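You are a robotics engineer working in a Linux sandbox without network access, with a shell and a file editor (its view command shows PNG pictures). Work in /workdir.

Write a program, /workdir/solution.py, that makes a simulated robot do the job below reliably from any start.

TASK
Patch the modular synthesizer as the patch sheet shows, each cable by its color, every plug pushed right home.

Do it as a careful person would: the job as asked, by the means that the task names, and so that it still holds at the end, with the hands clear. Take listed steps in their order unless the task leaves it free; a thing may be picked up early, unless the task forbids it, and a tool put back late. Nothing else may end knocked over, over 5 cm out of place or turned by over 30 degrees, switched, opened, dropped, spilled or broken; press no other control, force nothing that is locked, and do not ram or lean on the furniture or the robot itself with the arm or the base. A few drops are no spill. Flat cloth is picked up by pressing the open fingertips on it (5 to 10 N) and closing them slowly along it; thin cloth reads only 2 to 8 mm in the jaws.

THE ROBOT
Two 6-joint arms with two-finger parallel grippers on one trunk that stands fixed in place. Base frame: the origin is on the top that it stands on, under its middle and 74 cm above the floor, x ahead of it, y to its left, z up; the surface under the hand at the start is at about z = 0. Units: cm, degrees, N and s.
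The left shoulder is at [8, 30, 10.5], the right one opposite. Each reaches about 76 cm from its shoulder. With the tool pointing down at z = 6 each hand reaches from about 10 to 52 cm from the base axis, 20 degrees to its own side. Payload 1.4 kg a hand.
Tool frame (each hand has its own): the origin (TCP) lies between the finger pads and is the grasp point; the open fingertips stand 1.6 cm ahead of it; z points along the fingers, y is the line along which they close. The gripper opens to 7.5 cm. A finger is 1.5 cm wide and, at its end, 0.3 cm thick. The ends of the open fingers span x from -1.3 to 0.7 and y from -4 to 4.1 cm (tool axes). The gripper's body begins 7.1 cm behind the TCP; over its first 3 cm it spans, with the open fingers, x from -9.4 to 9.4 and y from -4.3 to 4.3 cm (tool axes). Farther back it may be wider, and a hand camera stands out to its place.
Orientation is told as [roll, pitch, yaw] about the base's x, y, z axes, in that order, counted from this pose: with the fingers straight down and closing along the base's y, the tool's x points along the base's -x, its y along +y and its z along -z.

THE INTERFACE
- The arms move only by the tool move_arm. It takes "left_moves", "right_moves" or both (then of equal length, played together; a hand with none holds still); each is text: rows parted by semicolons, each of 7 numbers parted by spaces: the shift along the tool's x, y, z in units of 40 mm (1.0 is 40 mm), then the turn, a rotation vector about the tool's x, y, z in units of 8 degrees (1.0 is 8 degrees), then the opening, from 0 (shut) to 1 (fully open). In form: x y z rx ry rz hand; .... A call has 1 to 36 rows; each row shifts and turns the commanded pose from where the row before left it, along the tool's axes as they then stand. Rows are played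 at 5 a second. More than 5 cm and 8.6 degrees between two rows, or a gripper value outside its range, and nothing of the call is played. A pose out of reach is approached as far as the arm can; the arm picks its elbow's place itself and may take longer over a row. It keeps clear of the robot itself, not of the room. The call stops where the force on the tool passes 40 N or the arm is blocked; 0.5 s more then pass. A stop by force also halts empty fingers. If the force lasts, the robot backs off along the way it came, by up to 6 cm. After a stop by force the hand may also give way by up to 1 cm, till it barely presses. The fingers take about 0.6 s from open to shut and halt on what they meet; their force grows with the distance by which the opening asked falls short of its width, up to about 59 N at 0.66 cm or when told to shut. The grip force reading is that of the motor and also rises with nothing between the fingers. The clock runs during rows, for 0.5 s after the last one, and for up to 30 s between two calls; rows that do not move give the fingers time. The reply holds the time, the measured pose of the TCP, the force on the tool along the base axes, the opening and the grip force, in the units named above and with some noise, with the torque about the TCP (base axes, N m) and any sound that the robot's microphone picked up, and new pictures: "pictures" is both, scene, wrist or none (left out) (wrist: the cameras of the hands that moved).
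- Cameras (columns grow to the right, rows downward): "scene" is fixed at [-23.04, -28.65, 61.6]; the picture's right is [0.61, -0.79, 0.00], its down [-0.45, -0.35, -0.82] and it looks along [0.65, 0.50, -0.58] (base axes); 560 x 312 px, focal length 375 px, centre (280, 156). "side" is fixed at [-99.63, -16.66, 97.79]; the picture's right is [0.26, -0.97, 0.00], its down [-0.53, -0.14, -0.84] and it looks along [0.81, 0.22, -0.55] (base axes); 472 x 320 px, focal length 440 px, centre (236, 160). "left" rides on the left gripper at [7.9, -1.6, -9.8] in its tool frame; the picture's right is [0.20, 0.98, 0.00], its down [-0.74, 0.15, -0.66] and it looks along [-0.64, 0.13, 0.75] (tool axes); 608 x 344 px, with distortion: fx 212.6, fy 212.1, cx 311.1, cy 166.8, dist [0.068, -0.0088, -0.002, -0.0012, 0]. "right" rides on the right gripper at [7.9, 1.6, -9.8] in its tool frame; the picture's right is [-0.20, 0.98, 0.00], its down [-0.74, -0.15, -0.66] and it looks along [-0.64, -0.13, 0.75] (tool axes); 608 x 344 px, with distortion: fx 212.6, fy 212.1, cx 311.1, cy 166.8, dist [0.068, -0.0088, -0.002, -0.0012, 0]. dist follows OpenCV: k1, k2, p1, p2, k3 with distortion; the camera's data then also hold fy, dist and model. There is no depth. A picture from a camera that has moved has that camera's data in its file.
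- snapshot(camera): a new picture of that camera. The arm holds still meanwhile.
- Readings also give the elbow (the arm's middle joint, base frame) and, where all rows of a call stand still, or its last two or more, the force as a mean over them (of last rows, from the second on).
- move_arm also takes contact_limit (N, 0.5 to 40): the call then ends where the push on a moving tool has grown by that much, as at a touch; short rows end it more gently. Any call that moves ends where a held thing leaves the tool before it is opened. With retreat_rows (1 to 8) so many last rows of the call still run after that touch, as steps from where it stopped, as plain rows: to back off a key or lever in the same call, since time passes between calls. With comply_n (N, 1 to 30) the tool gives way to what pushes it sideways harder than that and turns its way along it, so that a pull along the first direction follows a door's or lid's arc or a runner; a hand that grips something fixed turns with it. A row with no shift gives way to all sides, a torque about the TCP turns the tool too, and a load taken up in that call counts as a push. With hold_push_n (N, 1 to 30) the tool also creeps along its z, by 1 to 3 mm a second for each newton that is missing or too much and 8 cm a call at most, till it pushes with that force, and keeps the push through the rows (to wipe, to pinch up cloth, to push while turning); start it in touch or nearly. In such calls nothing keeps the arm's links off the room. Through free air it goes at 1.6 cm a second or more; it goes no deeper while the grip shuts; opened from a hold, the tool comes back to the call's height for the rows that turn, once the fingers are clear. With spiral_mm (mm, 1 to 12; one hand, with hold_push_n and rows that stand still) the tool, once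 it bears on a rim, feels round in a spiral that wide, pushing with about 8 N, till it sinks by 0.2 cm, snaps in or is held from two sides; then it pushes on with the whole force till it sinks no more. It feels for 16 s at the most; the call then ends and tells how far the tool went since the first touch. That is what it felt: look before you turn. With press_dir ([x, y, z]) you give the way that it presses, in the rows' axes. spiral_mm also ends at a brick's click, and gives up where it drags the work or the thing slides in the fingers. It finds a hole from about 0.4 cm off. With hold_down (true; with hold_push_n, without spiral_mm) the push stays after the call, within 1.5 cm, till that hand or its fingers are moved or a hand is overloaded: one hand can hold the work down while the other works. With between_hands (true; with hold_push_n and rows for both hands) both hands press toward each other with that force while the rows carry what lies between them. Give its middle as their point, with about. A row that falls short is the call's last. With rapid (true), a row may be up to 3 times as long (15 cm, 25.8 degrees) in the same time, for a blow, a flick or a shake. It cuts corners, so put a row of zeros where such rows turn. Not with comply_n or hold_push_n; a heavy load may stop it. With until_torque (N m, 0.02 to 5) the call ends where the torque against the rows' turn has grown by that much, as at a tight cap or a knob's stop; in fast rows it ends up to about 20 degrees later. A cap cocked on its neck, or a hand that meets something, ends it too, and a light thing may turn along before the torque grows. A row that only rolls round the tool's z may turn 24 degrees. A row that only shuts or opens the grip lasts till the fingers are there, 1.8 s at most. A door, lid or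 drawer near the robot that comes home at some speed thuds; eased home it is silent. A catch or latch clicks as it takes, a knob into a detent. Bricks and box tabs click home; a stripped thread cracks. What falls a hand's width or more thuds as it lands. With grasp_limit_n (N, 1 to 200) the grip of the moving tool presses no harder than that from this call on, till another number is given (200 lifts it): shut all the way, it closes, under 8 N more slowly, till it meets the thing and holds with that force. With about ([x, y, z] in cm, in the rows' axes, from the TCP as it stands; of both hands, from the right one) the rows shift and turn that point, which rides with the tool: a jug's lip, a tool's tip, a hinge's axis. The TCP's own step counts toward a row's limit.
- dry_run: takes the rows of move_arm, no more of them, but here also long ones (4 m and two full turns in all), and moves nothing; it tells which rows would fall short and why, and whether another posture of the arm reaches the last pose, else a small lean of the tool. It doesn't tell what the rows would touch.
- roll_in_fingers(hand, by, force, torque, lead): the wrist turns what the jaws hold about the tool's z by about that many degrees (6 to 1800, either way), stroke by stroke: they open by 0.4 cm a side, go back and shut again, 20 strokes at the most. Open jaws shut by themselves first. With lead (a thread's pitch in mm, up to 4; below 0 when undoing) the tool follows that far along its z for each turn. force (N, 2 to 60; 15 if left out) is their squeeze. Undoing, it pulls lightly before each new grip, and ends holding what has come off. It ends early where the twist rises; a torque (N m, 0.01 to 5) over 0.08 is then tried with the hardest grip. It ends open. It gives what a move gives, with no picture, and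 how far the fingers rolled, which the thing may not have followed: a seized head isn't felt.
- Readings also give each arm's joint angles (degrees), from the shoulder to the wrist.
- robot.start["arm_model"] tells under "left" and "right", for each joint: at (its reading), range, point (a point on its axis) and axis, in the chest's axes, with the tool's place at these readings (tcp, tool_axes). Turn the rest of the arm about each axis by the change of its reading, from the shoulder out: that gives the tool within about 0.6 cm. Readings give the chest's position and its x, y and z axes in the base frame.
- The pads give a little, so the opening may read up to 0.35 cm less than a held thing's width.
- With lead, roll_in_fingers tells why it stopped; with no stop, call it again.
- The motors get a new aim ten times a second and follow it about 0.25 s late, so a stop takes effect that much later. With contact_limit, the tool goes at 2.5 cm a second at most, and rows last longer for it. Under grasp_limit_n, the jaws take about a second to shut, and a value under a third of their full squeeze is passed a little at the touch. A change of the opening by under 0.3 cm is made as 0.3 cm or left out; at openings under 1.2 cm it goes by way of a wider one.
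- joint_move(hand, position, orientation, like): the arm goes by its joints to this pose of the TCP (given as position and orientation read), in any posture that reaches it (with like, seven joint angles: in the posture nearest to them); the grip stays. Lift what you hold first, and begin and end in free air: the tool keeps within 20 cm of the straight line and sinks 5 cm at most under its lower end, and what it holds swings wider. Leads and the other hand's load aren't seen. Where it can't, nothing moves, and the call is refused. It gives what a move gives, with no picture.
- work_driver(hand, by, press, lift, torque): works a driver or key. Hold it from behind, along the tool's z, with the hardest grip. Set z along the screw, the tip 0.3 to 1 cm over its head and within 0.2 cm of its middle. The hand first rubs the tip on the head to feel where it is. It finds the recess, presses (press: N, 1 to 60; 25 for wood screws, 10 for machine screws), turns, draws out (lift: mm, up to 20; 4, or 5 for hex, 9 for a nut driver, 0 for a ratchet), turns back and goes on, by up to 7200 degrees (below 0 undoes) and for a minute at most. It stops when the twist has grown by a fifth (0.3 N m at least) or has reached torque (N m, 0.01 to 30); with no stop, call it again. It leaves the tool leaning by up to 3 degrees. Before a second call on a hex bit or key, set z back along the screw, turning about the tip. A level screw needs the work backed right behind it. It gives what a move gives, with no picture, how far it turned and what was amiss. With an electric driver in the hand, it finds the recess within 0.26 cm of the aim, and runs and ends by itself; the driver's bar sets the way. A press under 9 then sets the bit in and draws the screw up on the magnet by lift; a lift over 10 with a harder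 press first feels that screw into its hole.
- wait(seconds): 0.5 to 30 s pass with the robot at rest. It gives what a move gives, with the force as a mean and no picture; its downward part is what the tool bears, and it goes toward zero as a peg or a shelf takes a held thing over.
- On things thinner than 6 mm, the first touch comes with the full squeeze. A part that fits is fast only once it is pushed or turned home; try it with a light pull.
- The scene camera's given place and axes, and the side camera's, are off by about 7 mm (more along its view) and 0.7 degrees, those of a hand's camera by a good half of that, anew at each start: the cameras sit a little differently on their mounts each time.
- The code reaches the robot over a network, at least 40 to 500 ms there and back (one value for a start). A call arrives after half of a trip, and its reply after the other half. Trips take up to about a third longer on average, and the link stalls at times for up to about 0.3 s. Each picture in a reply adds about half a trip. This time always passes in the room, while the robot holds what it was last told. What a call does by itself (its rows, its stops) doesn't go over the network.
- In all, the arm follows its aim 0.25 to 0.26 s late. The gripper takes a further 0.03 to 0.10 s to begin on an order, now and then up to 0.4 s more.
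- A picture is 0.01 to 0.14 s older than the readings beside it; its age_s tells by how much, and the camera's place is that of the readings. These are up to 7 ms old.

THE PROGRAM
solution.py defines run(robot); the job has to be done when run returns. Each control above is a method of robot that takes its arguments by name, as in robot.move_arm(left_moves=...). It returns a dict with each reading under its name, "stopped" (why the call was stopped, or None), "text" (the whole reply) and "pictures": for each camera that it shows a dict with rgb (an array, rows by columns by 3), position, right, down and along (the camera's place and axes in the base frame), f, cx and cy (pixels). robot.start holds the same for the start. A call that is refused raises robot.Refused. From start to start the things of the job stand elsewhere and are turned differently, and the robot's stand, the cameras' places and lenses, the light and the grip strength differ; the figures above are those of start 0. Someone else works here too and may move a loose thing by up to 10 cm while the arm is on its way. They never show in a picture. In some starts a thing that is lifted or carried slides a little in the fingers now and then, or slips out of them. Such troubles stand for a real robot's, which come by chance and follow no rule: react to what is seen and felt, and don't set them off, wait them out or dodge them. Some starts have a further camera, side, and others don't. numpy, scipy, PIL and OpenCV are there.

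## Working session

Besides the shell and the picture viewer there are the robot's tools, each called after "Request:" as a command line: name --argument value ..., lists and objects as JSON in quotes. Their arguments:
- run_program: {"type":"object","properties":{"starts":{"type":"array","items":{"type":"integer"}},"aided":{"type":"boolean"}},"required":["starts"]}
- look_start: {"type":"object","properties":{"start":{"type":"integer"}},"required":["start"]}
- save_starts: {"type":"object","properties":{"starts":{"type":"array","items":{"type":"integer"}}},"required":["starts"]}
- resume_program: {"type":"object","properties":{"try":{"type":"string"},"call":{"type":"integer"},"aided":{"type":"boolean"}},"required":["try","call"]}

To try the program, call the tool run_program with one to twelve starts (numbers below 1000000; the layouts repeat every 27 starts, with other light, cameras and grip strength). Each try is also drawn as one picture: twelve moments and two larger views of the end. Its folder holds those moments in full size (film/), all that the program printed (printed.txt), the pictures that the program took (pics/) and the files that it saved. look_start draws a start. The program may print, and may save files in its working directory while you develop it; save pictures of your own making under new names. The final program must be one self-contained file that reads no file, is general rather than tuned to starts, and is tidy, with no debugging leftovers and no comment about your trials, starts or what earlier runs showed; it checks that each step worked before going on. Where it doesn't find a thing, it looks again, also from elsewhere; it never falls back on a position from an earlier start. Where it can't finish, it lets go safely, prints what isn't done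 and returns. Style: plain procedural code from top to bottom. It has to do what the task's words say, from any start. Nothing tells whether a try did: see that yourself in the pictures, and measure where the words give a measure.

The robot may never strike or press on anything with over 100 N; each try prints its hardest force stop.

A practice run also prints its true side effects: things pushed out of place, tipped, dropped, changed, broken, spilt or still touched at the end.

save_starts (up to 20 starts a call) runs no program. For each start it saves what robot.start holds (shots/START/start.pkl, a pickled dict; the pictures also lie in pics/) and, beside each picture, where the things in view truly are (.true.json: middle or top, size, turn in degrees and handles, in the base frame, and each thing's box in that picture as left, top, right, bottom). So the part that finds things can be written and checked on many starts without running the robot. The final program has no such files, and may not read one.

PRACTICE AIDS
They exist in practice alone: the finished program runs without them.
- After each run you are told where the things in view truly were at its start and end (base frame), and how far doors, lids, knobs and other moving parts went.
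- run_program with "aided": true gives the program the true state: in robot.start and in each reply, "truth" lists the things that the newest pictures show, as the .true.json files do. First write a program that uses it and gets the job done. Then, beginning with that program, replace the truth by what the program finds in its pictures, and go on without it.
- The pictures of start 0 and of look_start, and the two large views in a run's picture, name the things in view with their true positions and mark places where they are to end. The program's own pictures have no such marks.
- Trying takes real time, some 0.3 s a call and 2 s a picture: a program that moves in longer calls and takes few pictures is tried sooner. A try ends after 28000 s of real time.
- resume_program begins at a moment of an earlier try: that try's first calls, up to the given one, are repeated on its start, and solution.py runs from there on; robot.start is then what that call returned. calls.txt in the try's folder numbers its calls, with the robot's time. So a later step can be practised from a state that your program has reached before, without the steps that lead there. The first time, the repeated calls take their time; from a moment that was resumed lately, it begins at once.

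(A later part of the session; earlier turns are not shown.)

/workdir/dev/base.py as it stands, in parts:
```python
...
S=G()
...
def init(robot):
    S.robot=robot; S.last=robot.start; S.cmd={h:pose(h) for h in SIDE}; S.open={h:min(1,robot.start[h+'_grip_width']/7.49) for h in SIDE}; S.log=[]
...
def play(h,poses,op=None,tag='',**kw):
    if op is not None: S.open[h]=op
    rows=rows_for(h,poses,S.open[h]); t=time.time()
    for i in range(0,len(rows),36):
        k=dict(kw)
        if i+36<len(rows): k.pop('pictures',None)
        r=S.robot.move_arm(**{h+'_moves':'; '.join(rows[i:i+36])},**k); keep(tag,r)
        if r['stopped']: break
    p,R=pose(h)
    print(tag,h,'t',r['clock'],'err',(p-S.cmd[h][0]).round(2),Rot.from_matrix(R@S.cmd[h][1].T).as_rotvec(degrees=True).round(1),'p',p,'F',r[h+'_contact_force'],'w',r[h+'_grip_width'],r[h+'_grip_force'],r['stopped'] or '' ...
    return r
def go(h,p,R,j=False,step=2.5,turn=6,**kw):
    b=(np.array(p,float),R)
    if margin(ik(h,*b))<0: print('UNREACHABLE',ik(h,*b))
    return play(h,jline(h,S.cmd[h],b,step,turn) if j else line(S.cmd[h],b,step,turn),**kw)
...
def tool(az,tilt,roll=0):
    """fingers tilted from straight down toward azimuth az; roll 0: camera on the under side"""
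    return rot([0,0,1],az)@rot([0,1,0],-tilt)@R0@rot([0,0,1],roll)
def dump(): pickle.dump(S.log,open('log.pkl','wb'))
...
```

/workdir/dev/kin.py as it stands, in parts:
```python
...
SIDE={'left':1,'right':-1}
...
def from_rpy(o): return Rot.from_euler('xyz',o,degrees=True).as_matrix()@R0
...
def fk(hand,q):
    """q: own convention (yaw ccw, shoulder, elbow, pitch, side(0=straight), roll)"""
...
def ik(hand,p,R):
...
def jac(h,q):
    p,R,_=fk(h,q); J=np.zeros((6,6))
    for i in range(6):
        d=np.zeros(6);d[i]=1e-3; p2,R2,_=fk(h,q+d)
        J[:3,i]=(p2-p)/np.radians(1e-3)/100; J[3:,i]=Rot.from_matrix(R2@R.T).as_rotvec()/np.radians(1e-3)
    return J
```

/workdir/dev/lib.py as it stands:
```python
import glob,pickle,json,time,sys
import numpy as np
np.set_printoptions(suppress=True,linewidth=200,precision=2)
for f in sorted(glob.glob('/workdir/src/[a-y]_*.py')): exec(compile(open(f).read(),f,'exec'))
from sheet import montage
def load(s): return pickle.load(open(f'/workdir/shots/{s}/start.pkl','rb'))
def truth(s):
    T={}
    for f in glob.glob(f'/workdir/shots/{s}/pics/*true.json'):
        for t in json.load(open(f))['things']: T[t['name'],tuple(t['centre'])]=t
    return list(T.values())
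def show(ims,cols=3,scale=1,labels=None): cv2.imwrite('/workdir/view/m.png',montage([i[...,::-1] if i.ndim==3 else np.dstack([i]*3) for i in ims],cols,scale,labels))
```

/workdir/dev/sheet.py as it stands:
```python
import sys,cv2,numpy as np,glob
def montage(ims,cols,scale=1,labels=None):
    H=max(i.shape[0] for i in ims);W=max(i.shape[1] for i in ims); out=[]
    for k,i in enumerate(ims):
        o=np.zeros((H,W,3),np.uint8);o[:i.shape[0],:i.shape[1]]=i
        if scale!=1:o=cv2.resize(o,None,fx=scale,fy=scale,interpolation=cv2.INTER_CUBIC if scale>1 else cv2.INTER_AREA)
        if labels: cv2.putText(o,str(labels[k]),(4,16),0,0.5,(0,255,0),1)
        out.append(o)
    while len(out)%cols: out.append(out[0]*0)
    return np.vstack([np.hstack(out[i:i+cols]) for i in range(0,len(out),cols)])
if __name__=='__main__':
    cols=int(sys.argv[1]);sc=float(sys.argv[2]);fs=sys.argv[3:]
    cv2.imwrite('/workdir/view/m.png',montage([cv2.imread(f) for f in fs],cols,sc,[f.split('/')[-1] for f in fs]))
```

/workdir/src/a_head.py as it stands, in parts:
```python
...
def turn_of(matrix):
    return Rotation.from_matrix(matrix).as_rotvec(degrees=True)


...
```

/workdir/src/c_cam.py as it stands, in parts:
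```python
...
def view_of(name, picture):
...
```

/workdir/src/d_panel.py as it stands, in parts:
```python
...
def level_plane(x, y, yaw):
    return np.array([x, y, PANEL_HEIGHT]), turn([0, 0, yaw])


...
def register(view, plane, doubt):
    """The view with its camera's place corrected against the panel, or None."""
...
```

```bash
cd /workdir
cat > dev/e5.py <<'E'
def goq(h,q,n=1,**k):
    q0=ik(h,*S.cmd[h]); return play(h,[fk(h,q0+(q-q0)*i/n)[:2] for i in range(1,n+1)],**k)
def run(robot):
    init(robot)
    import builtins
    for h,y in (('left',8),('right',-8)):
        sg=SIDE[h]
        go(h,[38,22*sg,20],tool(-15*sg,30),j=True,op=0.16)
        go(h,[44,y,14],tool(-15*sg,45),j=True,tag='hover',pictures='wrist')
        q0=ik(h,*S.cmd[h]); d=np.array([.15,.3,-.3,.5,.4,.5])
        for k in list(range(1,11))+list(range(9,-11,-1))+list(range(-9,1)):
            goq(h,q0+d*k,tag='step',**({'pictures':'wrist'} if k%2==0 else {}))
        for amp in (1,2):
          for dd in (3,-3):
            goq(h,q0+d*dd*3,n=3,tag='away')
            play(h,[fk(h,q0+d*a*amp)[:2] for a in (-4,-4,3.2,3.2,-2.6,-2.6,2,2,-1.5,-1.5,1,1,0)],tag='dither',pictures='wrist')
        go(h,[36,y,12],tool(-15*sg,20),j=True,tag='pre',pictures='wrist',op=0)
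        go(h,[36,y,3],tool(-15*sg,20),tag='pre',pictures='wrist')
        go(h,[36,y,1],tool(-15*sg,20),tag='touch',pictures='wrist')
        q0=ik(h,*S.cmd[h]); J=jac(h,q0)
        for F in (3,6,10,15,20,25,15,6,0):
            goq(h,q0+np.degrees(J.T@[0,0,-F,0,0,0]/[80,80,80,10,10,10]),n=3,tag=f'F{F}',pictures='wrist')
        go(h,[36,y,14],tool(-15*sg,20),tag='up')
        go(h,[30,30*sg,20],tool(0,20),j=True,tag='up')
    dump()
E
sed -n '/^def jac/,$p' dev/kin.py >> dev/base.py; sed -i 's/^    print(tag,h/    if 0: print(tag,h/' dev/base.py; cat dev/base.py dev/e5.py > solution.py
```

```text
(no output)
```

Request:
run_program --starts '[7,18]'

```text
start 7: the program crashed; ended at 43 s after 44 calls; force stops 0; side effects: none; picture: runs/007_start7/film.png
truly, at the start (base frame, cm): yellow patch cable middle [41.4, 20.0, 0.3]; yellow plug middle [31.0, 20.7, 0.6], turned -102.0 degrees; yellow plug middle [30.3, 17.0, 0.6], turned -102.0 degrees; red patch cable middle [32.0, 40.8, 0.3]; red plug middle [20.7, 40.9, 0.6], turned -81.0 degrees; red plug middle [21.3, 37.2, 0.6], turned -81.0 degrees; green patch cable middle [29.9, 29.5, 0.3]; green plug middle [17.8, 25.1, 0.6], turned -61.0 degrees; green plug middle [19.7, 21.7, 0.6], turned -61.0 degrees; blue patch cable middle [54.8, -36.5, 0.3]; blue plug middle [44.1, -32.9, 0.6], turned -99.0 degrees; blue plug middle [43.5, -36.6, 0.6], turned -99.0 degrees; white patch cable middle [42.3, -22.8, 0.3]; white plug middle [33.9, -17.0, 0.6], turned -68.0 degrees; white plug middle [35.3, -20.5, 0.6], turned -68.0 degrees; modular synthesizer middle [49.2, -1.4, 3.2], turned -91.0 degrees
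truly, at the end (base frame, cm): yellow patch cable middle [41.4, 20.0, 0.3]; yellow plug middle [31.0, 20.7, 0.6], turned -102.0 degrees; yellow plug middle [30.3, 17.0, 0.6], turned -102.0 degrees; red patch cable middle [32.0, 40.8, 0.3]; red plug middle [20.7, 40.9, 0.6], turned -81.0 degrees; red plug middle [21.3, 37.2, 0.6], turned -81.0 degrees; green patch cable middle [29.9, 29.5, 0.3]; green plug middle [17.8, 25.1, 0.6], turned -61.0 degrees; green plug middle [19.7, 21.7, 0.6], turned -61.0 degrees; blue patch cable middle [54.8, -36.5, 0.3]; blue plug middle [44.1, -32.9, 0.6], turned -99.0 degrees; blue plug middle [43.5, -36.6, 0.6], turned -99.0 degrees; white patch cable middle [42.3, -22.8, 0.3]; white plug middle [33.9, -17.0, 0.6], turned -68.0 degrees; white plug middle [35.3, -20.5, 0.6], turned -68.0 degrees; modular synthesizer middle [49.2, -1.4, 3.2], turned -91.0 degrees
Traceback (most recent call last):
  File "solution.py", line 106, in run
    play(h,[fk(h,q0+d*a*amp)[:2] for a in (-4,-4,3.2,3.2,-2.6,-2.6,2,2,-1.5,-1.5,1,1,0)],tag='dither',pictures='wrist')
    ~~~~^^^^^^^^^^^^^^^^^^^^^^^^^^^^^^^^^^^^^^^^^^^^^^^^^^^^^^^^^^^^^^^^^^^^^^^^^^^^^^^^^^^^^^^^^^^^^^^^^^^^^^^^^^^^^^^
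  File "solution.py", line 64, in play
    r=S.robot.move_arm(**{h+'_moves':'; '.join(rows[i:i+36])},**k); keep(tag,r)
Refused: row 1 steps farther than a row can; nothing moved

start 18: the program crashed; ended at 38 s after 44 calls; force stops 0; side effects: none; picture: runs/007_start18/film.png
truly, at the start (base frame, cm): yellow patch cable middle [34.2, 18.9, 0.3]; yellow plug middle [24.2, 13.6, 0.6], turned -50.0 degrees; yellow plug middle [26.6, 10.5, 0.6], turned -52.0 degrees; red patch cable middle [47.0, 29.2, 0.4]; red plug middle [38.4, 36.7, 0.6], turned -117.0 degrees; red plug middle [36.2, 32.8, 0.6], turned -121.0 degrees; green patch cable middle [43.3, 29.0, 0.4]; green plug middle [30.6, 27.4, 0.6], turned -74.0 degrees; green plug middle [31.6, 23.8, 0.6], turned -75.0 degrees; blue patch cable middle [53.2, -47.0, 0.3]; blue plug middle [42.2, -44.1, 0.6], turned -95.0 degrees; blue plug middle [41.9, -47.9, 0.6], turned -95.0 degrees; white patch cable middle [33.0, -32.6, 0.3]; white plug middle [24.2, -25.5, 0.6], turned -120.0 degrees; white plug middle [22.3, -28.7, 0.6], turned -120.0 degrees; modular synthesizer middle [49.0, -5.3, 3.2], turned -89.0 degrees
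truly, at the end (base frame, cm): yellow patch cable middle [34.2, 18.9, 0.3]; yellow plug middle [24.2, 13.6, 0.6], turned -50.0 degrees; yellow plug middle [26.6, 10.5, 0.6], turned -52.0 degrees; red patch cable middle [47.0, 29.2, 0.4]; red plug middle [38.4, 36.7, 0.6], turned -117.0 degrees; red plug middle [36.2, 32.8, 0.6], turned -121.0 degrees; green patch cable middle [43.3, 29.0, 0.4]; green plug middle [30.6, 27.4, 0.6], turned -74.0 degrees; green plug middle [31.6, 23.8, 0.6], turned -75.0 degrees; blue patch cable middle [53.2, -47.0, 0.3]; blue plug middle [42.2, -44.1, 0.6], turned -95.0 degrees; blue plug middle [41.9, -47.9, 0.6], turned -95.0 degrees; white patch cable middle [33.0, -32.6, 0.3]; white plug middle [24.2, -25.5, 0.6], turned -120.0 degrees; white plug middle [22.3, -28.7, 0.6], turned -120.0 degrees; modular synthesizer middle [49.0, -5.3, 3.2], turned -89.0 degrees
Traceback (most recent call last):
  File "solution.py", line 106, in run
    play(h,[fk(h,q0+d*a*amp)[:2] for a in (-4,-4,3.2,3.2,-2.6,-2.6,2,2,-1.5,-1.5,1,1,0)],tag='dither',pictures='wrist')
    ~~~~^^^^^^^^^^^^^^^^^^^^^^^^^^^^^^^^^^^^^^^^^^^^^^^^^^^^^^^^^^^^^^^^^^^^^^^^^^^^^^^^^^^^^^^^^^^^^^^^^^^^^^^^^^^^^^^
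  File "solution.py", line 64, in play
    r=S.robot.move_arm(**{h+'_moves':'; '.join(rows[i:i+36])},**k); keep(tag,r)
Refused: row 1 steps farther than a row can; nothing moved
```

```bash
ls -la --time-style=full-iso /workdir/runs/00[78]*/{log.pkl,solution.py}
```

```text
-rw-r--r-- 1 agent agent 6118 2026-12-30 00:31:35.577674375 +0000 /workdir/runs/007_start18/solution.py
-rw-r--r-- 1 agent agent 6118 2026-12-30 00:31:35.654589189 +0000 /workdir/runs/007_start7/solution.pyls: cannot access '/workdir/runs/00[78]*/log.pkl': No such file or directory
```

```bash
cd /workdir; sed -i 's/for a in (-4,-4,3.2,3.2,-2.6,-2.6,2,2,-1.5,-1.5,1,1,0)\]/for a in (0,-4,-4,3.2,3.2,-2.6,-2.6,2,2,-1.5,-1.5,1,1,0)]/; s/for amp in (1,2)/for amp in (1,1.5)/' dev/e5.py;  cat dev/base.py dev/e5.py > solution.py
```

```text
(no output)
```

Request:
run_program --starts '[7,18]'

```text
start 7: the program ran to its end; ended at 166 s after 128 calls; force stops 0; side effects: none; picture: runs/008_start7/film.png
truly, at the start (base frame, cm): yellow patch cable middle [41.4, 20.0, 0.3]; yellow plug middle [31.0, 20.7, 0.6], turned -102.0 degrees; yellow plug middle [30.3, 17.0, 0.6], turned -102.0 degrees; red patch cable middle [32.0, 40.8, 0.3]; red plug middle [20.7, 40.9, 0.6], turned -81.0 degrees; red plug middle [21.3, 37.2, 0.6], turned -81.0 degrees; green patch cable middle [29.9, 29.5, 0.3]; green plug middle [17.8, 25.1, 0.6], turned -61.0 degrees; green plug middle [19.7, 21.7, 0.6], turned -61.0 degrees; blue patch cable middle [54.8, -36.5, 0.3]; blue plug middle [44.1, -32.9, 0.6], turned -99.0 degrees; blue plug middle [43.5, -36.6, 0.6], turned -99.0 degrees; white patch cable middle [42.3, -22.8, 0.3]; white plug middle [33.9, -17.0, 0.6], turned -68.0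 degrees; white plug middle [35.3, -20.5, 0.6], turned -68.0 degrees; modular synthesizer middle [49.2, -1.4, 3.2], turned -91.0 degrees
truly, at the end (base frame, cm): yellow patch cable middle [41.4, 20.0, 0.3]; yellow plug middle [31.0, 20.7, 0.6], turned -102.0 degrees; yellow plug middle [30.3, 17.0, 0.6], turned -102.0 degrees; red patch cable middle [32.0, 40.8, 0.3]; red plug middle [20.7, 40.9, 0.6], turned -81.0 degrees; red plug middle [21.3, 37.2, 0.6], turned -81.0 degrees; green patch cable middle [29.9, 29.5, 0.3]; green plug middle [17.8, 25.1, 0.6], turned -61.0 degrees; green plug middle [19.7, 21.7, 0.6], turned -61.0 degrees; blue patch cable middle [54.8, -36.5, 0.3]; blue plug middle [44.1, -32.9, 0.6], turned -99.0 degrees; blue plug middle [43.5, -36.6, 0.6], turned -99.0 degrees; white patch cable middle [42.3, -22.8, 0.3]; white plug middle [33.9, -17.0, 0.6], turned -68.0 degrees; white plug middle [35.3, -20.5, 0.6], turned -68.0 degrees; modular synthesizer middle [49.2, -1.4, 3.2], turned -91.0 degrees

start 18: the program ran to its end; ended at 151 s after 128 calls; force stops 0; side effects: none; picture: runs/008_start18/film.png
truly, at the start (base frame, cm): yellow patch cable middle [34.2, 18.9, 0.3]; yellow plug middle [24.2, 13.6, 0.6], turned -50.0 degrees; yellow plug middle [26.6, 10.5, 0.6], turned -52.0 degrees; red patch cable middle [47.0, 29.2, 0.4]; red plug middle [38.4, 36.7, 0.6], turned -117.0 degrees; red plug middle [36.2, 32.8, 0.6], turned -121.0 degrees; green patch cable middle [43.3, 29.0, 0.4]; green plug middle [30.6, 27.4, 0.6], turned -74.0 degrees; green plug middle [31.6, 23.8, 0.6], turned -75.0 degrees; blue patch cable middle [53.2, -47.0, 0.3]; blue plug middle [42.2, -44.1, 0.6], turned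 -95.0 degrees; blue plug middle [41.9, -47.9, 0.6], turned -95.0 degrees; white patch cable middle [33.0, -32.6, 0.3]; white plug middle [24.2, -25.5, 0.6], turned -120.0 degrees; white plug middle [22.3, -28.7, 0.6], turned -120.0 degrees; modular synthesizer middle [49.0, -5.3, 3.2], turned -89.0 degrees
truly, at the end (base frame, cm): yellow patch cable middle [34.2, 18.9, 0.3]; yellow plug middle [24.2, 13.6, 0.6], turned -50.0 degrees; yellow plug middle [26.6, 10.5, 0.6], turned -52.0 degrees; red patch cable middle [47.0, 29.2, 0.4]; red plug middle [38.4, 36.7, 0.6], turned -117.0 degrees; red plug middle [36.2, 32.8, 0.6], turned -121.0 degrees; green patch cable middle [43.3, 29.0, 0.4]; green plug middle [30.6, 27.4, 0.6], turned -74.0 degrees; green plug middle [31.6, 23.8, 0.6], turned -75.0 degrees; blue patch cable middle [53.2, -47.0, 0.3]; blue plug middle [42.2, -44.1, 0.6], turned -95.0 degrees; blue plug middle [41.9, -47.9, 0.6], turned -95.0 degrees; white patch cable middle [33.0, -32.6, 0.3]; white plug middle [24.2, -25.5, 0.6], turned -120.0 degrees; white plug middle [22.3, -28.7, 0.6], turned -120.0 degrees; modular synthesizer middle [49.0, -5.3, 3.2], turned -89.0 degrees
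```

```bash
cd /workdir/dev; cat > t4.py <<'E'
from lib import *
import kin
rows={}
for run,plane in (('008_start7',level_plane(49.2,-1.4,-91)),('008_start18',level_plane(49,-5.3,-89))):
  log=pickle.load(open(f'/workdir/runs/{run}/log.pkl','rb')); prev=None; h='left'
  for t,cmd,r in log:
    if prev is not None: h='left' if np.abs(cmd['left'][0]-prev['left'][0]).max()>1e-9 else 'right'
    prev=cmd
    p=np.array(r[h+'_position']);R=kin.from_rpy(r[h+'_orientation']); q=kin.ik(h,p,R); qc=kin.ik(h,*cmd[h]); pt=Rt=None
    if h in r.get('pictures',{}):
        v=view_of(h,r['pictures'][h]); f=register(v,plane,(2,6))
        if f: dR=f['R']@v['R'].T; pt=f['p']+dR@(p-v['p']); Rt=dR@R
    rows.setdefault((run,h),[]).append(dict(t=t,q=q,qc=qc,p=p,R=R,pt=pt,Rt=Rt,F=np.r_[r[h+'_contact_force'],r[h+'_torque']],stop=r['stopped']))
pickle.dump(rows,open('e5.pkl','wb'))
for k in list(rows)[:1]:
    print(k); L=rows[k]; q0=L[1]['qc']; h=k[1]
    for d in L[1:]:
        if d['pt'] is None: continue
        print(f"{d['t']:6}",(d['qc']-q0) if d['t'] in('step','dither','hover') else d['F'][:3],d['q']-d['qc'],'|',d['pt']-d['p'],turn_of(d['Rt']@d['R'].T),d['stop'] or '')
E
python3 t4.py
```

```text
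('008_start7', 'left')
hover  [0. 0. 0. 0. 0. 0.] [ 0.18 -1.04 -1.3   2.71  1.6   1.11] | [ 0.29  0.89 -0.44] [0.48 1.84 1.38] 
step   [ 0.3  0.6 -0.6  1.   0.8  1. ] [-0.03 -1.22 -0.68  0.71  0.45 -0.2 ] | [ 0.36  0.78 -0.39] [0.26 1.59 1.48] 
step   [ 0.6  1.2 -1.2  2.   1.6  2. ] [-0.16 -1.27  0.04 -0.36 -0.22 -0.92] | [ 0.32  0.71 -0.38] [0.26 1.61 1.49] 
step   [ 0.9  1.8 -1.8  3.   2.4  3. ] [-0.38 -1.49  0.66 -1.37 -0.92 -1.15] | [ 0.33  0.66 -0.3 ] [0.29 1.53 1.49] 
step   [ 1.2  2.4 -2.4  4.   3.2  4. ] [-0.56 -1.32  1.25 -1.48 -1.26 -1.11] | [ 0.35  0.67 -0.33] [0.44 1.53 1.54] 
step   [ 1.5  3.  -3.   5.   4.   5. ] [-0.57 -1.22  1.39 -1.39 -1.14 -0.73] | [ 0.34  0.69 -0.36] [0.5  1.54 1.59] 
step   [ 1.2  2.4 -2.4  4.   3.2  4. ] [-0.21 -0.48  0.46 -0.1  -0.35  0.22] | [ 0.32  0.68 -0.37] [0.52 1.64 1.51] 
step   [ 0.9  1.8 -1.8  3.   2.4  3. ] [-0.07  0.05 -0.13  0.91  0.24  0.88] | [ 0.37  0.73 -0.39] [0.5  1.71 1.38] 
step   [ 0.6  1.2 -1.2  2.   1.6  2. ] [ 0.15  0.63 -0.66  1.17  1.05  0.87] | [ 0.38  0.77 -0.43] [0.46 1.76 1.5 ] 
step   [ 0.3  0.6 -0.6  1.   0.8  1. ] [ 0.32  1.21 -0.56  0.88  1.37  1.12] | [ 0.43  0.83 -0.42] [0.42 1.78 1.54] 
step   [ 0.  0.  0.  0. -0. -0.] [ 0.43  1.79 -1.02  1.54  1.31  0.84] | [ 0.42  0.88 -0.51] [0.45 1.85 1.54] 
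step   [-0.3 -0.6  0.6 -1.  -0.8 -1. ] [ 0.5   1.96 -0.98  1.35  1.39  0.78] | [ 0.42  0.88 -0.53] [0.42 1.87 1.51] 
step   [-0.9 -1.8  1.8 -3.  -2.4 -3. ] [ 0.51  1.92 -1.2   1.66  1.41  0.78] | [ 0.39  0.87 -0.56] [0.4  1.85 1.42] 
step   [-1.5 -3.   3.  -5.  -4.  -5. ] [ 0.52  1.59 -0.96  1.23  1.28  0.64] | [ 0.41  0.84 -0.57] [0.39 1.88 1.45] 
step   [-1.2 -2.4  2.4 -4.  -3.2 -4. ] [ 0.19  0.93 -0.13 -0.05  0.48 -0.22] | [ 0.39  0.85 -0.56] [0.3  1.83 1.57] 
step   [-0.9 -1.8  1.8 -3.  -2.4 -3. ] [ 0.04  0.36  0.44 -0.95 -0.15 -0.68] | [ 0.36  0.78 -0.51] [0.25 1.71 1.56] 
step   [-0.6 -1.2  1.2 -2.  -1.6 -2. ] [-0.07 -0.19  0.93 -1.23 -0.83 -0.7 ] | [ 0.32  0.72 -0.44] [0.29 1.58 1.53] 
step   [-0.3 -0.6  0.6 -1.  -0.8 -1. ] [-0.3  -0.71  1.21 -1.1  -1.25 -0.82] | [ 0.31  0.7  -0.44] [0.37 1.55 1.46] 
step   [ 0.  0.  0.  0. -0. -0.] [-0.48 -1.14  1.24 -1.25 -1.29 -0.69] | [ 0.3   0.7  -0.38] [0.34 1.52 1.49] 
dither [ 0.  0.  0.  0. -0. -0.] [ 0.14  0.52  0.13 -0.01  0.4   0.1 ] | [ 0.35  0.81 -0.47] [0.35 1.8  1.47] 
dither [ 0.  0.  0.  0. -0. -0.] [-0.   -0.62  0.74 -0.19 -0.19 -0.06] | [ 0.31  0.68 -0.4 ] [0.39 1.58 1.38] 
dither [ 0.  0.  0.  0. -0. -0.] [ 0.03 -0.    0.1   0.1   0.06 -0.03] | [ 0.34  0.73 -0.43] [0.34 1.69 1.42] 
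dither [ 0.  0.  0.  0. -0. -0.] [-0.   -0.    0.16  0.04  0.02  0.02] | [ 0.36  0.82 -0.45] [0.34 1.67 1.53] 
pre    [-3.6  4.2 -3. ] [ 0.5  -0.85  0.92 -1.49 -1.11  0.84] | [ 0.55  0.99 -0.15] [1.15 1.17 1.93] 
F20    [-0.3  0.2 22.6] [ 0.27 -5.69 -4.51 -2.93 -1.49  0.42] | [1.03 1.33 0.06] [0.72 0.19 0.67] 
F15    [-1.   1.3 20. ] [ 0.19 -4.5  -3.76 -1.84 -1.46  0.39] | [0.9  1.39 0.  ] [0.91 0.63 0.73] 
```

```bash
cd /workdir && ls -R src dev | head -80 && wc -l src/* dev/*.py
```

```text
dev:
base.py
cal5.pkl
chk.py
e1.py
e2.py
e3.py
e4.py
e5.pkl
e5.py
fing.py
geo.py
geo2.py
kin.py
lay.py
lib.py
mont.py
sheet.py
stiff.py
t1.py
t2.py
t3.py
t4.py
z1.py

src:
a_head.py
c_cam.py
d_panel.py
   43 src/a_head.py
   59 src/c_cam.py
  146 src/d_panel.py
   90 dev/base.py
    5 dev/chk.py
   24 dev/e1.py
   26 dev/e2.py
   20 dev/e3.py
   28 dev/e4.py
   25 dev/e5.py
   22 dev/fing.py
   38 dev/geo.py
   10 dev/geo2.py
   74 dev/kin.py
   42 dev/lay.py
   12 dev/lib.py
   16 dev/mont.py
   13 dev/sheet.py
   15 dev/stiff.py
   18 dev/t1.py
   16 dev/t2.py
   23 dev/t3.py
   19 dev/t4.py
   29 dev/z1.py
  813 total
```

```bash
cd /workdir && cat src/a_head.py src/c_cam.py src/d_panel.py
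```

```text
"""Patches the modular synthesizer as its patch sheet shows. Units: cm, degrees, N."""
import math
from functools import lru_cache

import cv2
import numpy as np
from scipy.optimize import least_squares
from scipy.spatial.transform import Rotation

# ---------------------------------------------------------------- geometry

UP = np.array([0.0, 0.0, 1.0])
TOOL_DOWN = np.diag([-1.0, 1.0, -1.0])
SIDE = {"left": 1, "right": -1}
OTHER = {"left": "right", "right": "left"}


def unit(v):
    v = np.asarray(v, float)
    return v / np.maximum(np.linalg.norm(v, axis=-1, keepdims=True), 1e-12)


def turn(vector):
    """Rotation matrix of a rotation vector in degrees."""
    return cv2.Rodrigues(np.radians(np.asarray(vector, float)))[0]


def turn_of(matrix):
    return Rotation.from_matrix(matrix).as_rotvec(degrees=True)


def heading(azimuth):
    return np.array([math.cos(math.radians(azimuth)), math.sin(math.radians(azimuth)), 0.0])


def azimuth_of(v):
    return math.degrees(math.atan2(v[1], v[0]))


def angle_between(a, b):
    return math.degrees(math.acos(np.clip(unit(a) @ unit(b), -1, 1)))


# ---------------------------------------------------------------- cameras

def view_of(name, picture):
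    lens = (picture["f"], picture.get("fy", picture["f"]), picture["cx"], picture["cy"],
            tuple(np.asarray(picture.get("dist", np.zeros(5)), float)))
    axes = np.column_stack([picture["right"], picture["down"], picture["along"]])
    rgb = np.ascontiguousarray(picture["rgb"], np.uint8)
    return {"name": name, "rgb": rgb, "grey": rgb.astype(np.float32).mean(2), "lens": lens,
            "p": np.array(picture["position"], float), "R": Rotation.from_matrix(axes).as_matrix(),
            "free": np.ones(rgb.shape[:2], np.uint8)}


def project(view, points):
    """Pixels of points; those behind or far beside the camera get -1000."""
    fx, fy, cx, cy, (k1, k2, p1, p2, k3) = view["lens"]
    local = (np.asarray(points, float) - view["p"]) @ view["R"]
    depth = np.maximum(local[..., 2], 1e-3)
    x, y = local[..., 0] / depth, local[..., 1] / depth
    r2 = x * x + y * y
    radial = 1 + r2 * (k1 + r2 * (k2 + r2 * k3))
    pixels = np.stack([cx + fx * (x * radial + 2 * p1 * x * y + p2 * (r2 + 2 * x * x)),
                       cy + fy * (y * radial + p1 * (r2 + 2 * y * y) + 2 * p2 * x * y)], -1)
    pixels[r2 > 4.5] = -1000
    return pixels


def undistort(lens, pixels):
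    fx, fy, cx, cy, dist = lens
    matrix = np.array([[fx, 0, cx], [0, fy, cy], [0, 0, 1.0]])
    flat = cv2.undistortPoints(np.asarray(pixels, float).reshape(-1, 1, 2), matrix, np.array(dist))
    return np.column_stack([flat[:, 0], np.ones(len(flat))]).reshape(*np.shape(pixels)[:-1], 3)


def rays(view, pixels):
    return unit(undistort(view["lens"], pixels) @ view["R"].T)


@lru_cache(maxsize=8)
def ray_table(lens, shape, fine):
    rows, columns = (np.mgrid[:shape[0] * fine, :shape[1] * fine] + 0.5) / fine - 0.5
    return undistort(lens, np.stack([columns, rows], -1)).astype(np.float32)


def sample(image, pixels, border=0):
    pixels = np.asarray(pixels, np.float32)
    grid = pixels.reshape(-1, pixels.shape[-2], 2)
    values = cv2.remap(image, grid, None, cv2.INTER_LINEAR, borderValue=border)
    return values.reshape(pixels.shape[:-1] + image.shape[2:])


def blur(image, sigma):
    return cv2.GaussianBlur(image, (0, 0), sigma)


def moved(view, change):
    """The view shifted by change[:3] and turned by change[3:]."""
    return dict(view, p=view["p"] + change[:3], R=turn(change[3:]) @ view["R"])


# ---------------------------------------------------------------- the panel
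# Panel axes: u along the row of modules, v towards the knobs, from the middle of the face.

MODULES = ("SEQUENCER", "OSCILLATOR", "FILTER", "ENVELOPE", "AMPLIFIER")
MODULE_WIDTH = 7.62
PANEL_HEIGHT = 5.0
ROW_V = {"out": -4.2, "in": -0.3}
JACK_UV = {(row, column): np.array([(column // 2 - 2) * MODULE_WIDTH + (1.8 if column % 2 else -1.8), v])
           for row, v in ROW_V.items() for column in range(10)}
ART_SPAN = np.array([22.0, 8.0])
ART_STEP = 0.04


@lru_cache(maxsize=1)
def panel_art():
    """The panel's face as a grey picture, u to the right and v downwards."""
    u, v = np.meshgrid(*(np.arange(-s, s + 1e-6, ART_STEP) for s in ART_SPAN))
    across = np.abs((u + 2.5 * MODULE_WIDTH) % MODULE_WIDTH - MODULE_WIDTH / 2)
    beside = np.abs(across - 1.8)
    art = np.full(u.shape, 165, np.float32)
    art[(across < 3.42) & (v > -5.7) & (v < -2.22)] = 45
    art[(beside < 1.15) & (np.abs(v + 3.0) < 0.3)] = 90
    art[(beside < 1.15) & (np.abs(v - 0.87) < 0.28)] = 125
    art[(across < 2.7) & (np.abs(v - 2.45) < 0.35)] = 115
    for row in ROW_V.values():
        art[np.hypot(beside, v - row) < 0.57] = 115
        art[np.hypot(beside, v - row) < 0.2] = 8
    art[np.hypot(across - 3.41, np.abs(v) - 6.07) < 0.22] = 100
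    art[np.hypot(beside, v - 5.0) < 0.85] = 20
    art[across > 3.78] = 70
    art[np.abs(u) > 2.5 * MODULE_WIDTH] = 50
    art[v < -6.43] = 25
    art[v > 6.43] = 90
    return blur(art, 0.8)


def on_plane(plane, uv):
    """Base-frame points of (u, v) on a plane, given as its origin and axes."""
    return plane[0] + np.asarray(uv) @ plane[1][:, :2].T


def level_plane(x, y, yaw):
    return np.array([x, y, PANEL_HEIGHT]), turn([0, 0, yaw])


def contrast(image, valid, sigma):
    """Brighter or darker than the surroundings, from -1 to 1; 0 where nothing is seen."""
    level = np.log(image + 12) * valid
    return np.tanh((level - blur(level, sigma) / (blur(valid, sigma) + 1e-3)) / 0.3) * valid


def flattened(view, plane, span, step):
    """The contrast picture of a plane as the view shows it."""
    u, v = np.meshgrid(*(np.arange(-s, s + 1e-6, step) for s in span))
    pixels = project(view, on_plane(plane, np.stack([u, v], -1)))
    scale = step * view["lens"][0] / np.linalg.norm(plane[0] - view["p"])
    valid = (sample(view["free"].astype(np.float32), pixels) > 0.99).astype(np.float32)
    return contrast(sample(blur(view["grey"], max(0.3, 0.35 * scale)), pixels), valid, 1.5 / step)


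@lru_cache(maxsize=4)
def panel_pattern(step):
    u, v = np.meshgrid(*(np.arange(-s, s + 1e-6, step) for s in ART_SPAN))
    art = sample(blur(panel_art(), 0.45 * step / ART_STEP), (np.stack([u, v], -1) + ART_SPAN) / ART_STEP)
    return contrast(art, np.ones_like(art), 1.5 / step) * (v < 4.0)


def best_shift(view, plane, reach, step=0.25):
    """How well, and at what shift within reach, the panel's pattern matches on a plane."""
    pattern = panel_pattern(step)
    scores = cv2.matchTemplate(flattened(view, plane, ART_SPAN + reach, step), pattern, cv2.TM_CCORR)
    _, best, _, where = cv2.minMaxLoc(scores)
    return best / float((pattern * pattern).sum()), np.array(where) * step - reach


def rendered_panel(view, plane):
    shape = view["grey"].shape
    local = ray_table(view["lens"], shape, 2) @ (view["R"].T @ plane[1]).astype(np.float32)
    eye = ((view["p"] - plane[0]) @ plane[1]).astype(np.float32)
    uv = eye[:2] + local[..., :2] * (eye[2] / np.maximum(-local[..., 2:], 1e-3))
    art = sample(panel_art(), np.clip((uv + ART_SPAN) / ART_STEP, -5, 5000), 60)
    return blur(cv2.resize(art, shape[::-1], interpolation=cv2.INTER_AREA), 0.7)


def peak(scores):
    """Height and sub-pixel place of the best score, or None if it lies on the border."""
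    _, best, _, (x, y) = cv2.minMaxLoc(scores)
    if not (0 < x < scores.shape[1] - 1 and 0 < y < scores.shape[0] - 1):
        return None
    offsets = [(a - c) / (2 * min(a - 2 * best + c, -1e-6))
               for a, c in (scores[y, [x - 1, x + 1]], scores[[y - 1, y + 1], x])]
    return best, np.array([x, y]) + offsets


def panel_marks(view, plane, reach, size):
    """Pairs of points on the plane and the pixels where the view shows them."""
    borders = [((k - 2.5) * MODULE_WIDTH, v) for k in range(6) for v in (-5.9, -2.2)]
    marks = np.array([*JACK_UV.values(), *borders])
    expected = rendered_panel(view, plane)
    corners = project(view, on_plane(plane, marks[:, None] + size * np.array([[1, 0], [0, 1], [-1, 0], [0, -1]])))
    points = on_plane(plane, marks)
    height, width = expected.shape
    found = []
    for point, pixel, box in zip(points, project(view, points), corners):
        x, y = np.round(pixel).astype(int)
        w, h = np.clip(np.ptp(box, axis=0) / 2, 4, 30).astype(int)
        left, right, top, bottom = max(x - w, reach), min(x + w + 1, width - reach), max(y - h, reach), min(y + h + 1, height - reach)
        if right - left < 1.6 * w or bottom - top < 1.6 * h or view["free"][top:bottom, left:right].mean() < 0.9:
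            continue
        window = view["grey"][top - reach:bottom + reach, left - reach:right + reach]
        match = peak(cv2.matchTemplate(window, expected[top:bottom, left:right], cv2.TM_CCOEFF_NORMED))
        if match and match[0] > 0.7:
            found.append((point, pixel + match[1] - reach))
    return np.array([f[0] for f in found]), np.array([f[1] for f in found])


def fit_view(view, points, pixels, doubt, slack):
    """Moves the camera, within about doubt (cm, degrees), so that points fall on pixels."""
    weights = np.repeat(1 / np.array(doubt), 3)

    def misfit(change):
        errors = project(moved(view, change), points) - pixels
        size = np.linalg.norm(errors, axis=1, keepdims=True) / slack + 1e-9
        return np.r_[(errors / slack * np.sqrt(np.log1p(size ** 2)) / size).ravel() * 2, change * weights]

    result = moved(view, least_squares(misfit, np.zeros(6), method="lm", max_nfev=200).x)
    return result, np.linalg.norm(project(result, points) - pixels, axis=1)


def register(view, plane, doubt):
    """The view with its camera's place corrected against the panel, or None."""
    fitted = view
    if doubt[1] > 2:
        trials = [moved(view, np.r_[0, 0, 0, a, b, c]) for a in (-5, 0, 5) for b in (-5, 0, 5) for c in (-4, 0, 4)]
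        matches = [best_shift(trial, plane, 5.0) for trial in trials]
        index = max(range(len(trials)), key=lambda i: matches[i][0])
        fitted = moved(trials[index], np.r_[-plane[1][:, :2] @ matches[index][1], 0, 0, 0])
    for reach, size, slack in ((12, 1.8, 3.0), (6, 1.2, 1.2), (3, 0.85, 0.5), (2, 0.85, 0.4)):
        points, pixels = panel_marks(fitted, plane, reach, size)
        if len(points) >= 4:
            fitted, errors = fit_view(fitted, points, pixels, doubt, slack)
    if len(points) < 7 or (errors < 0.7).sum() < max(7, 0.6 * len(points)):
        return None
    return dict(fitted, marks=(points[errors < 0.7], pixels[errors < 0.7]))
```

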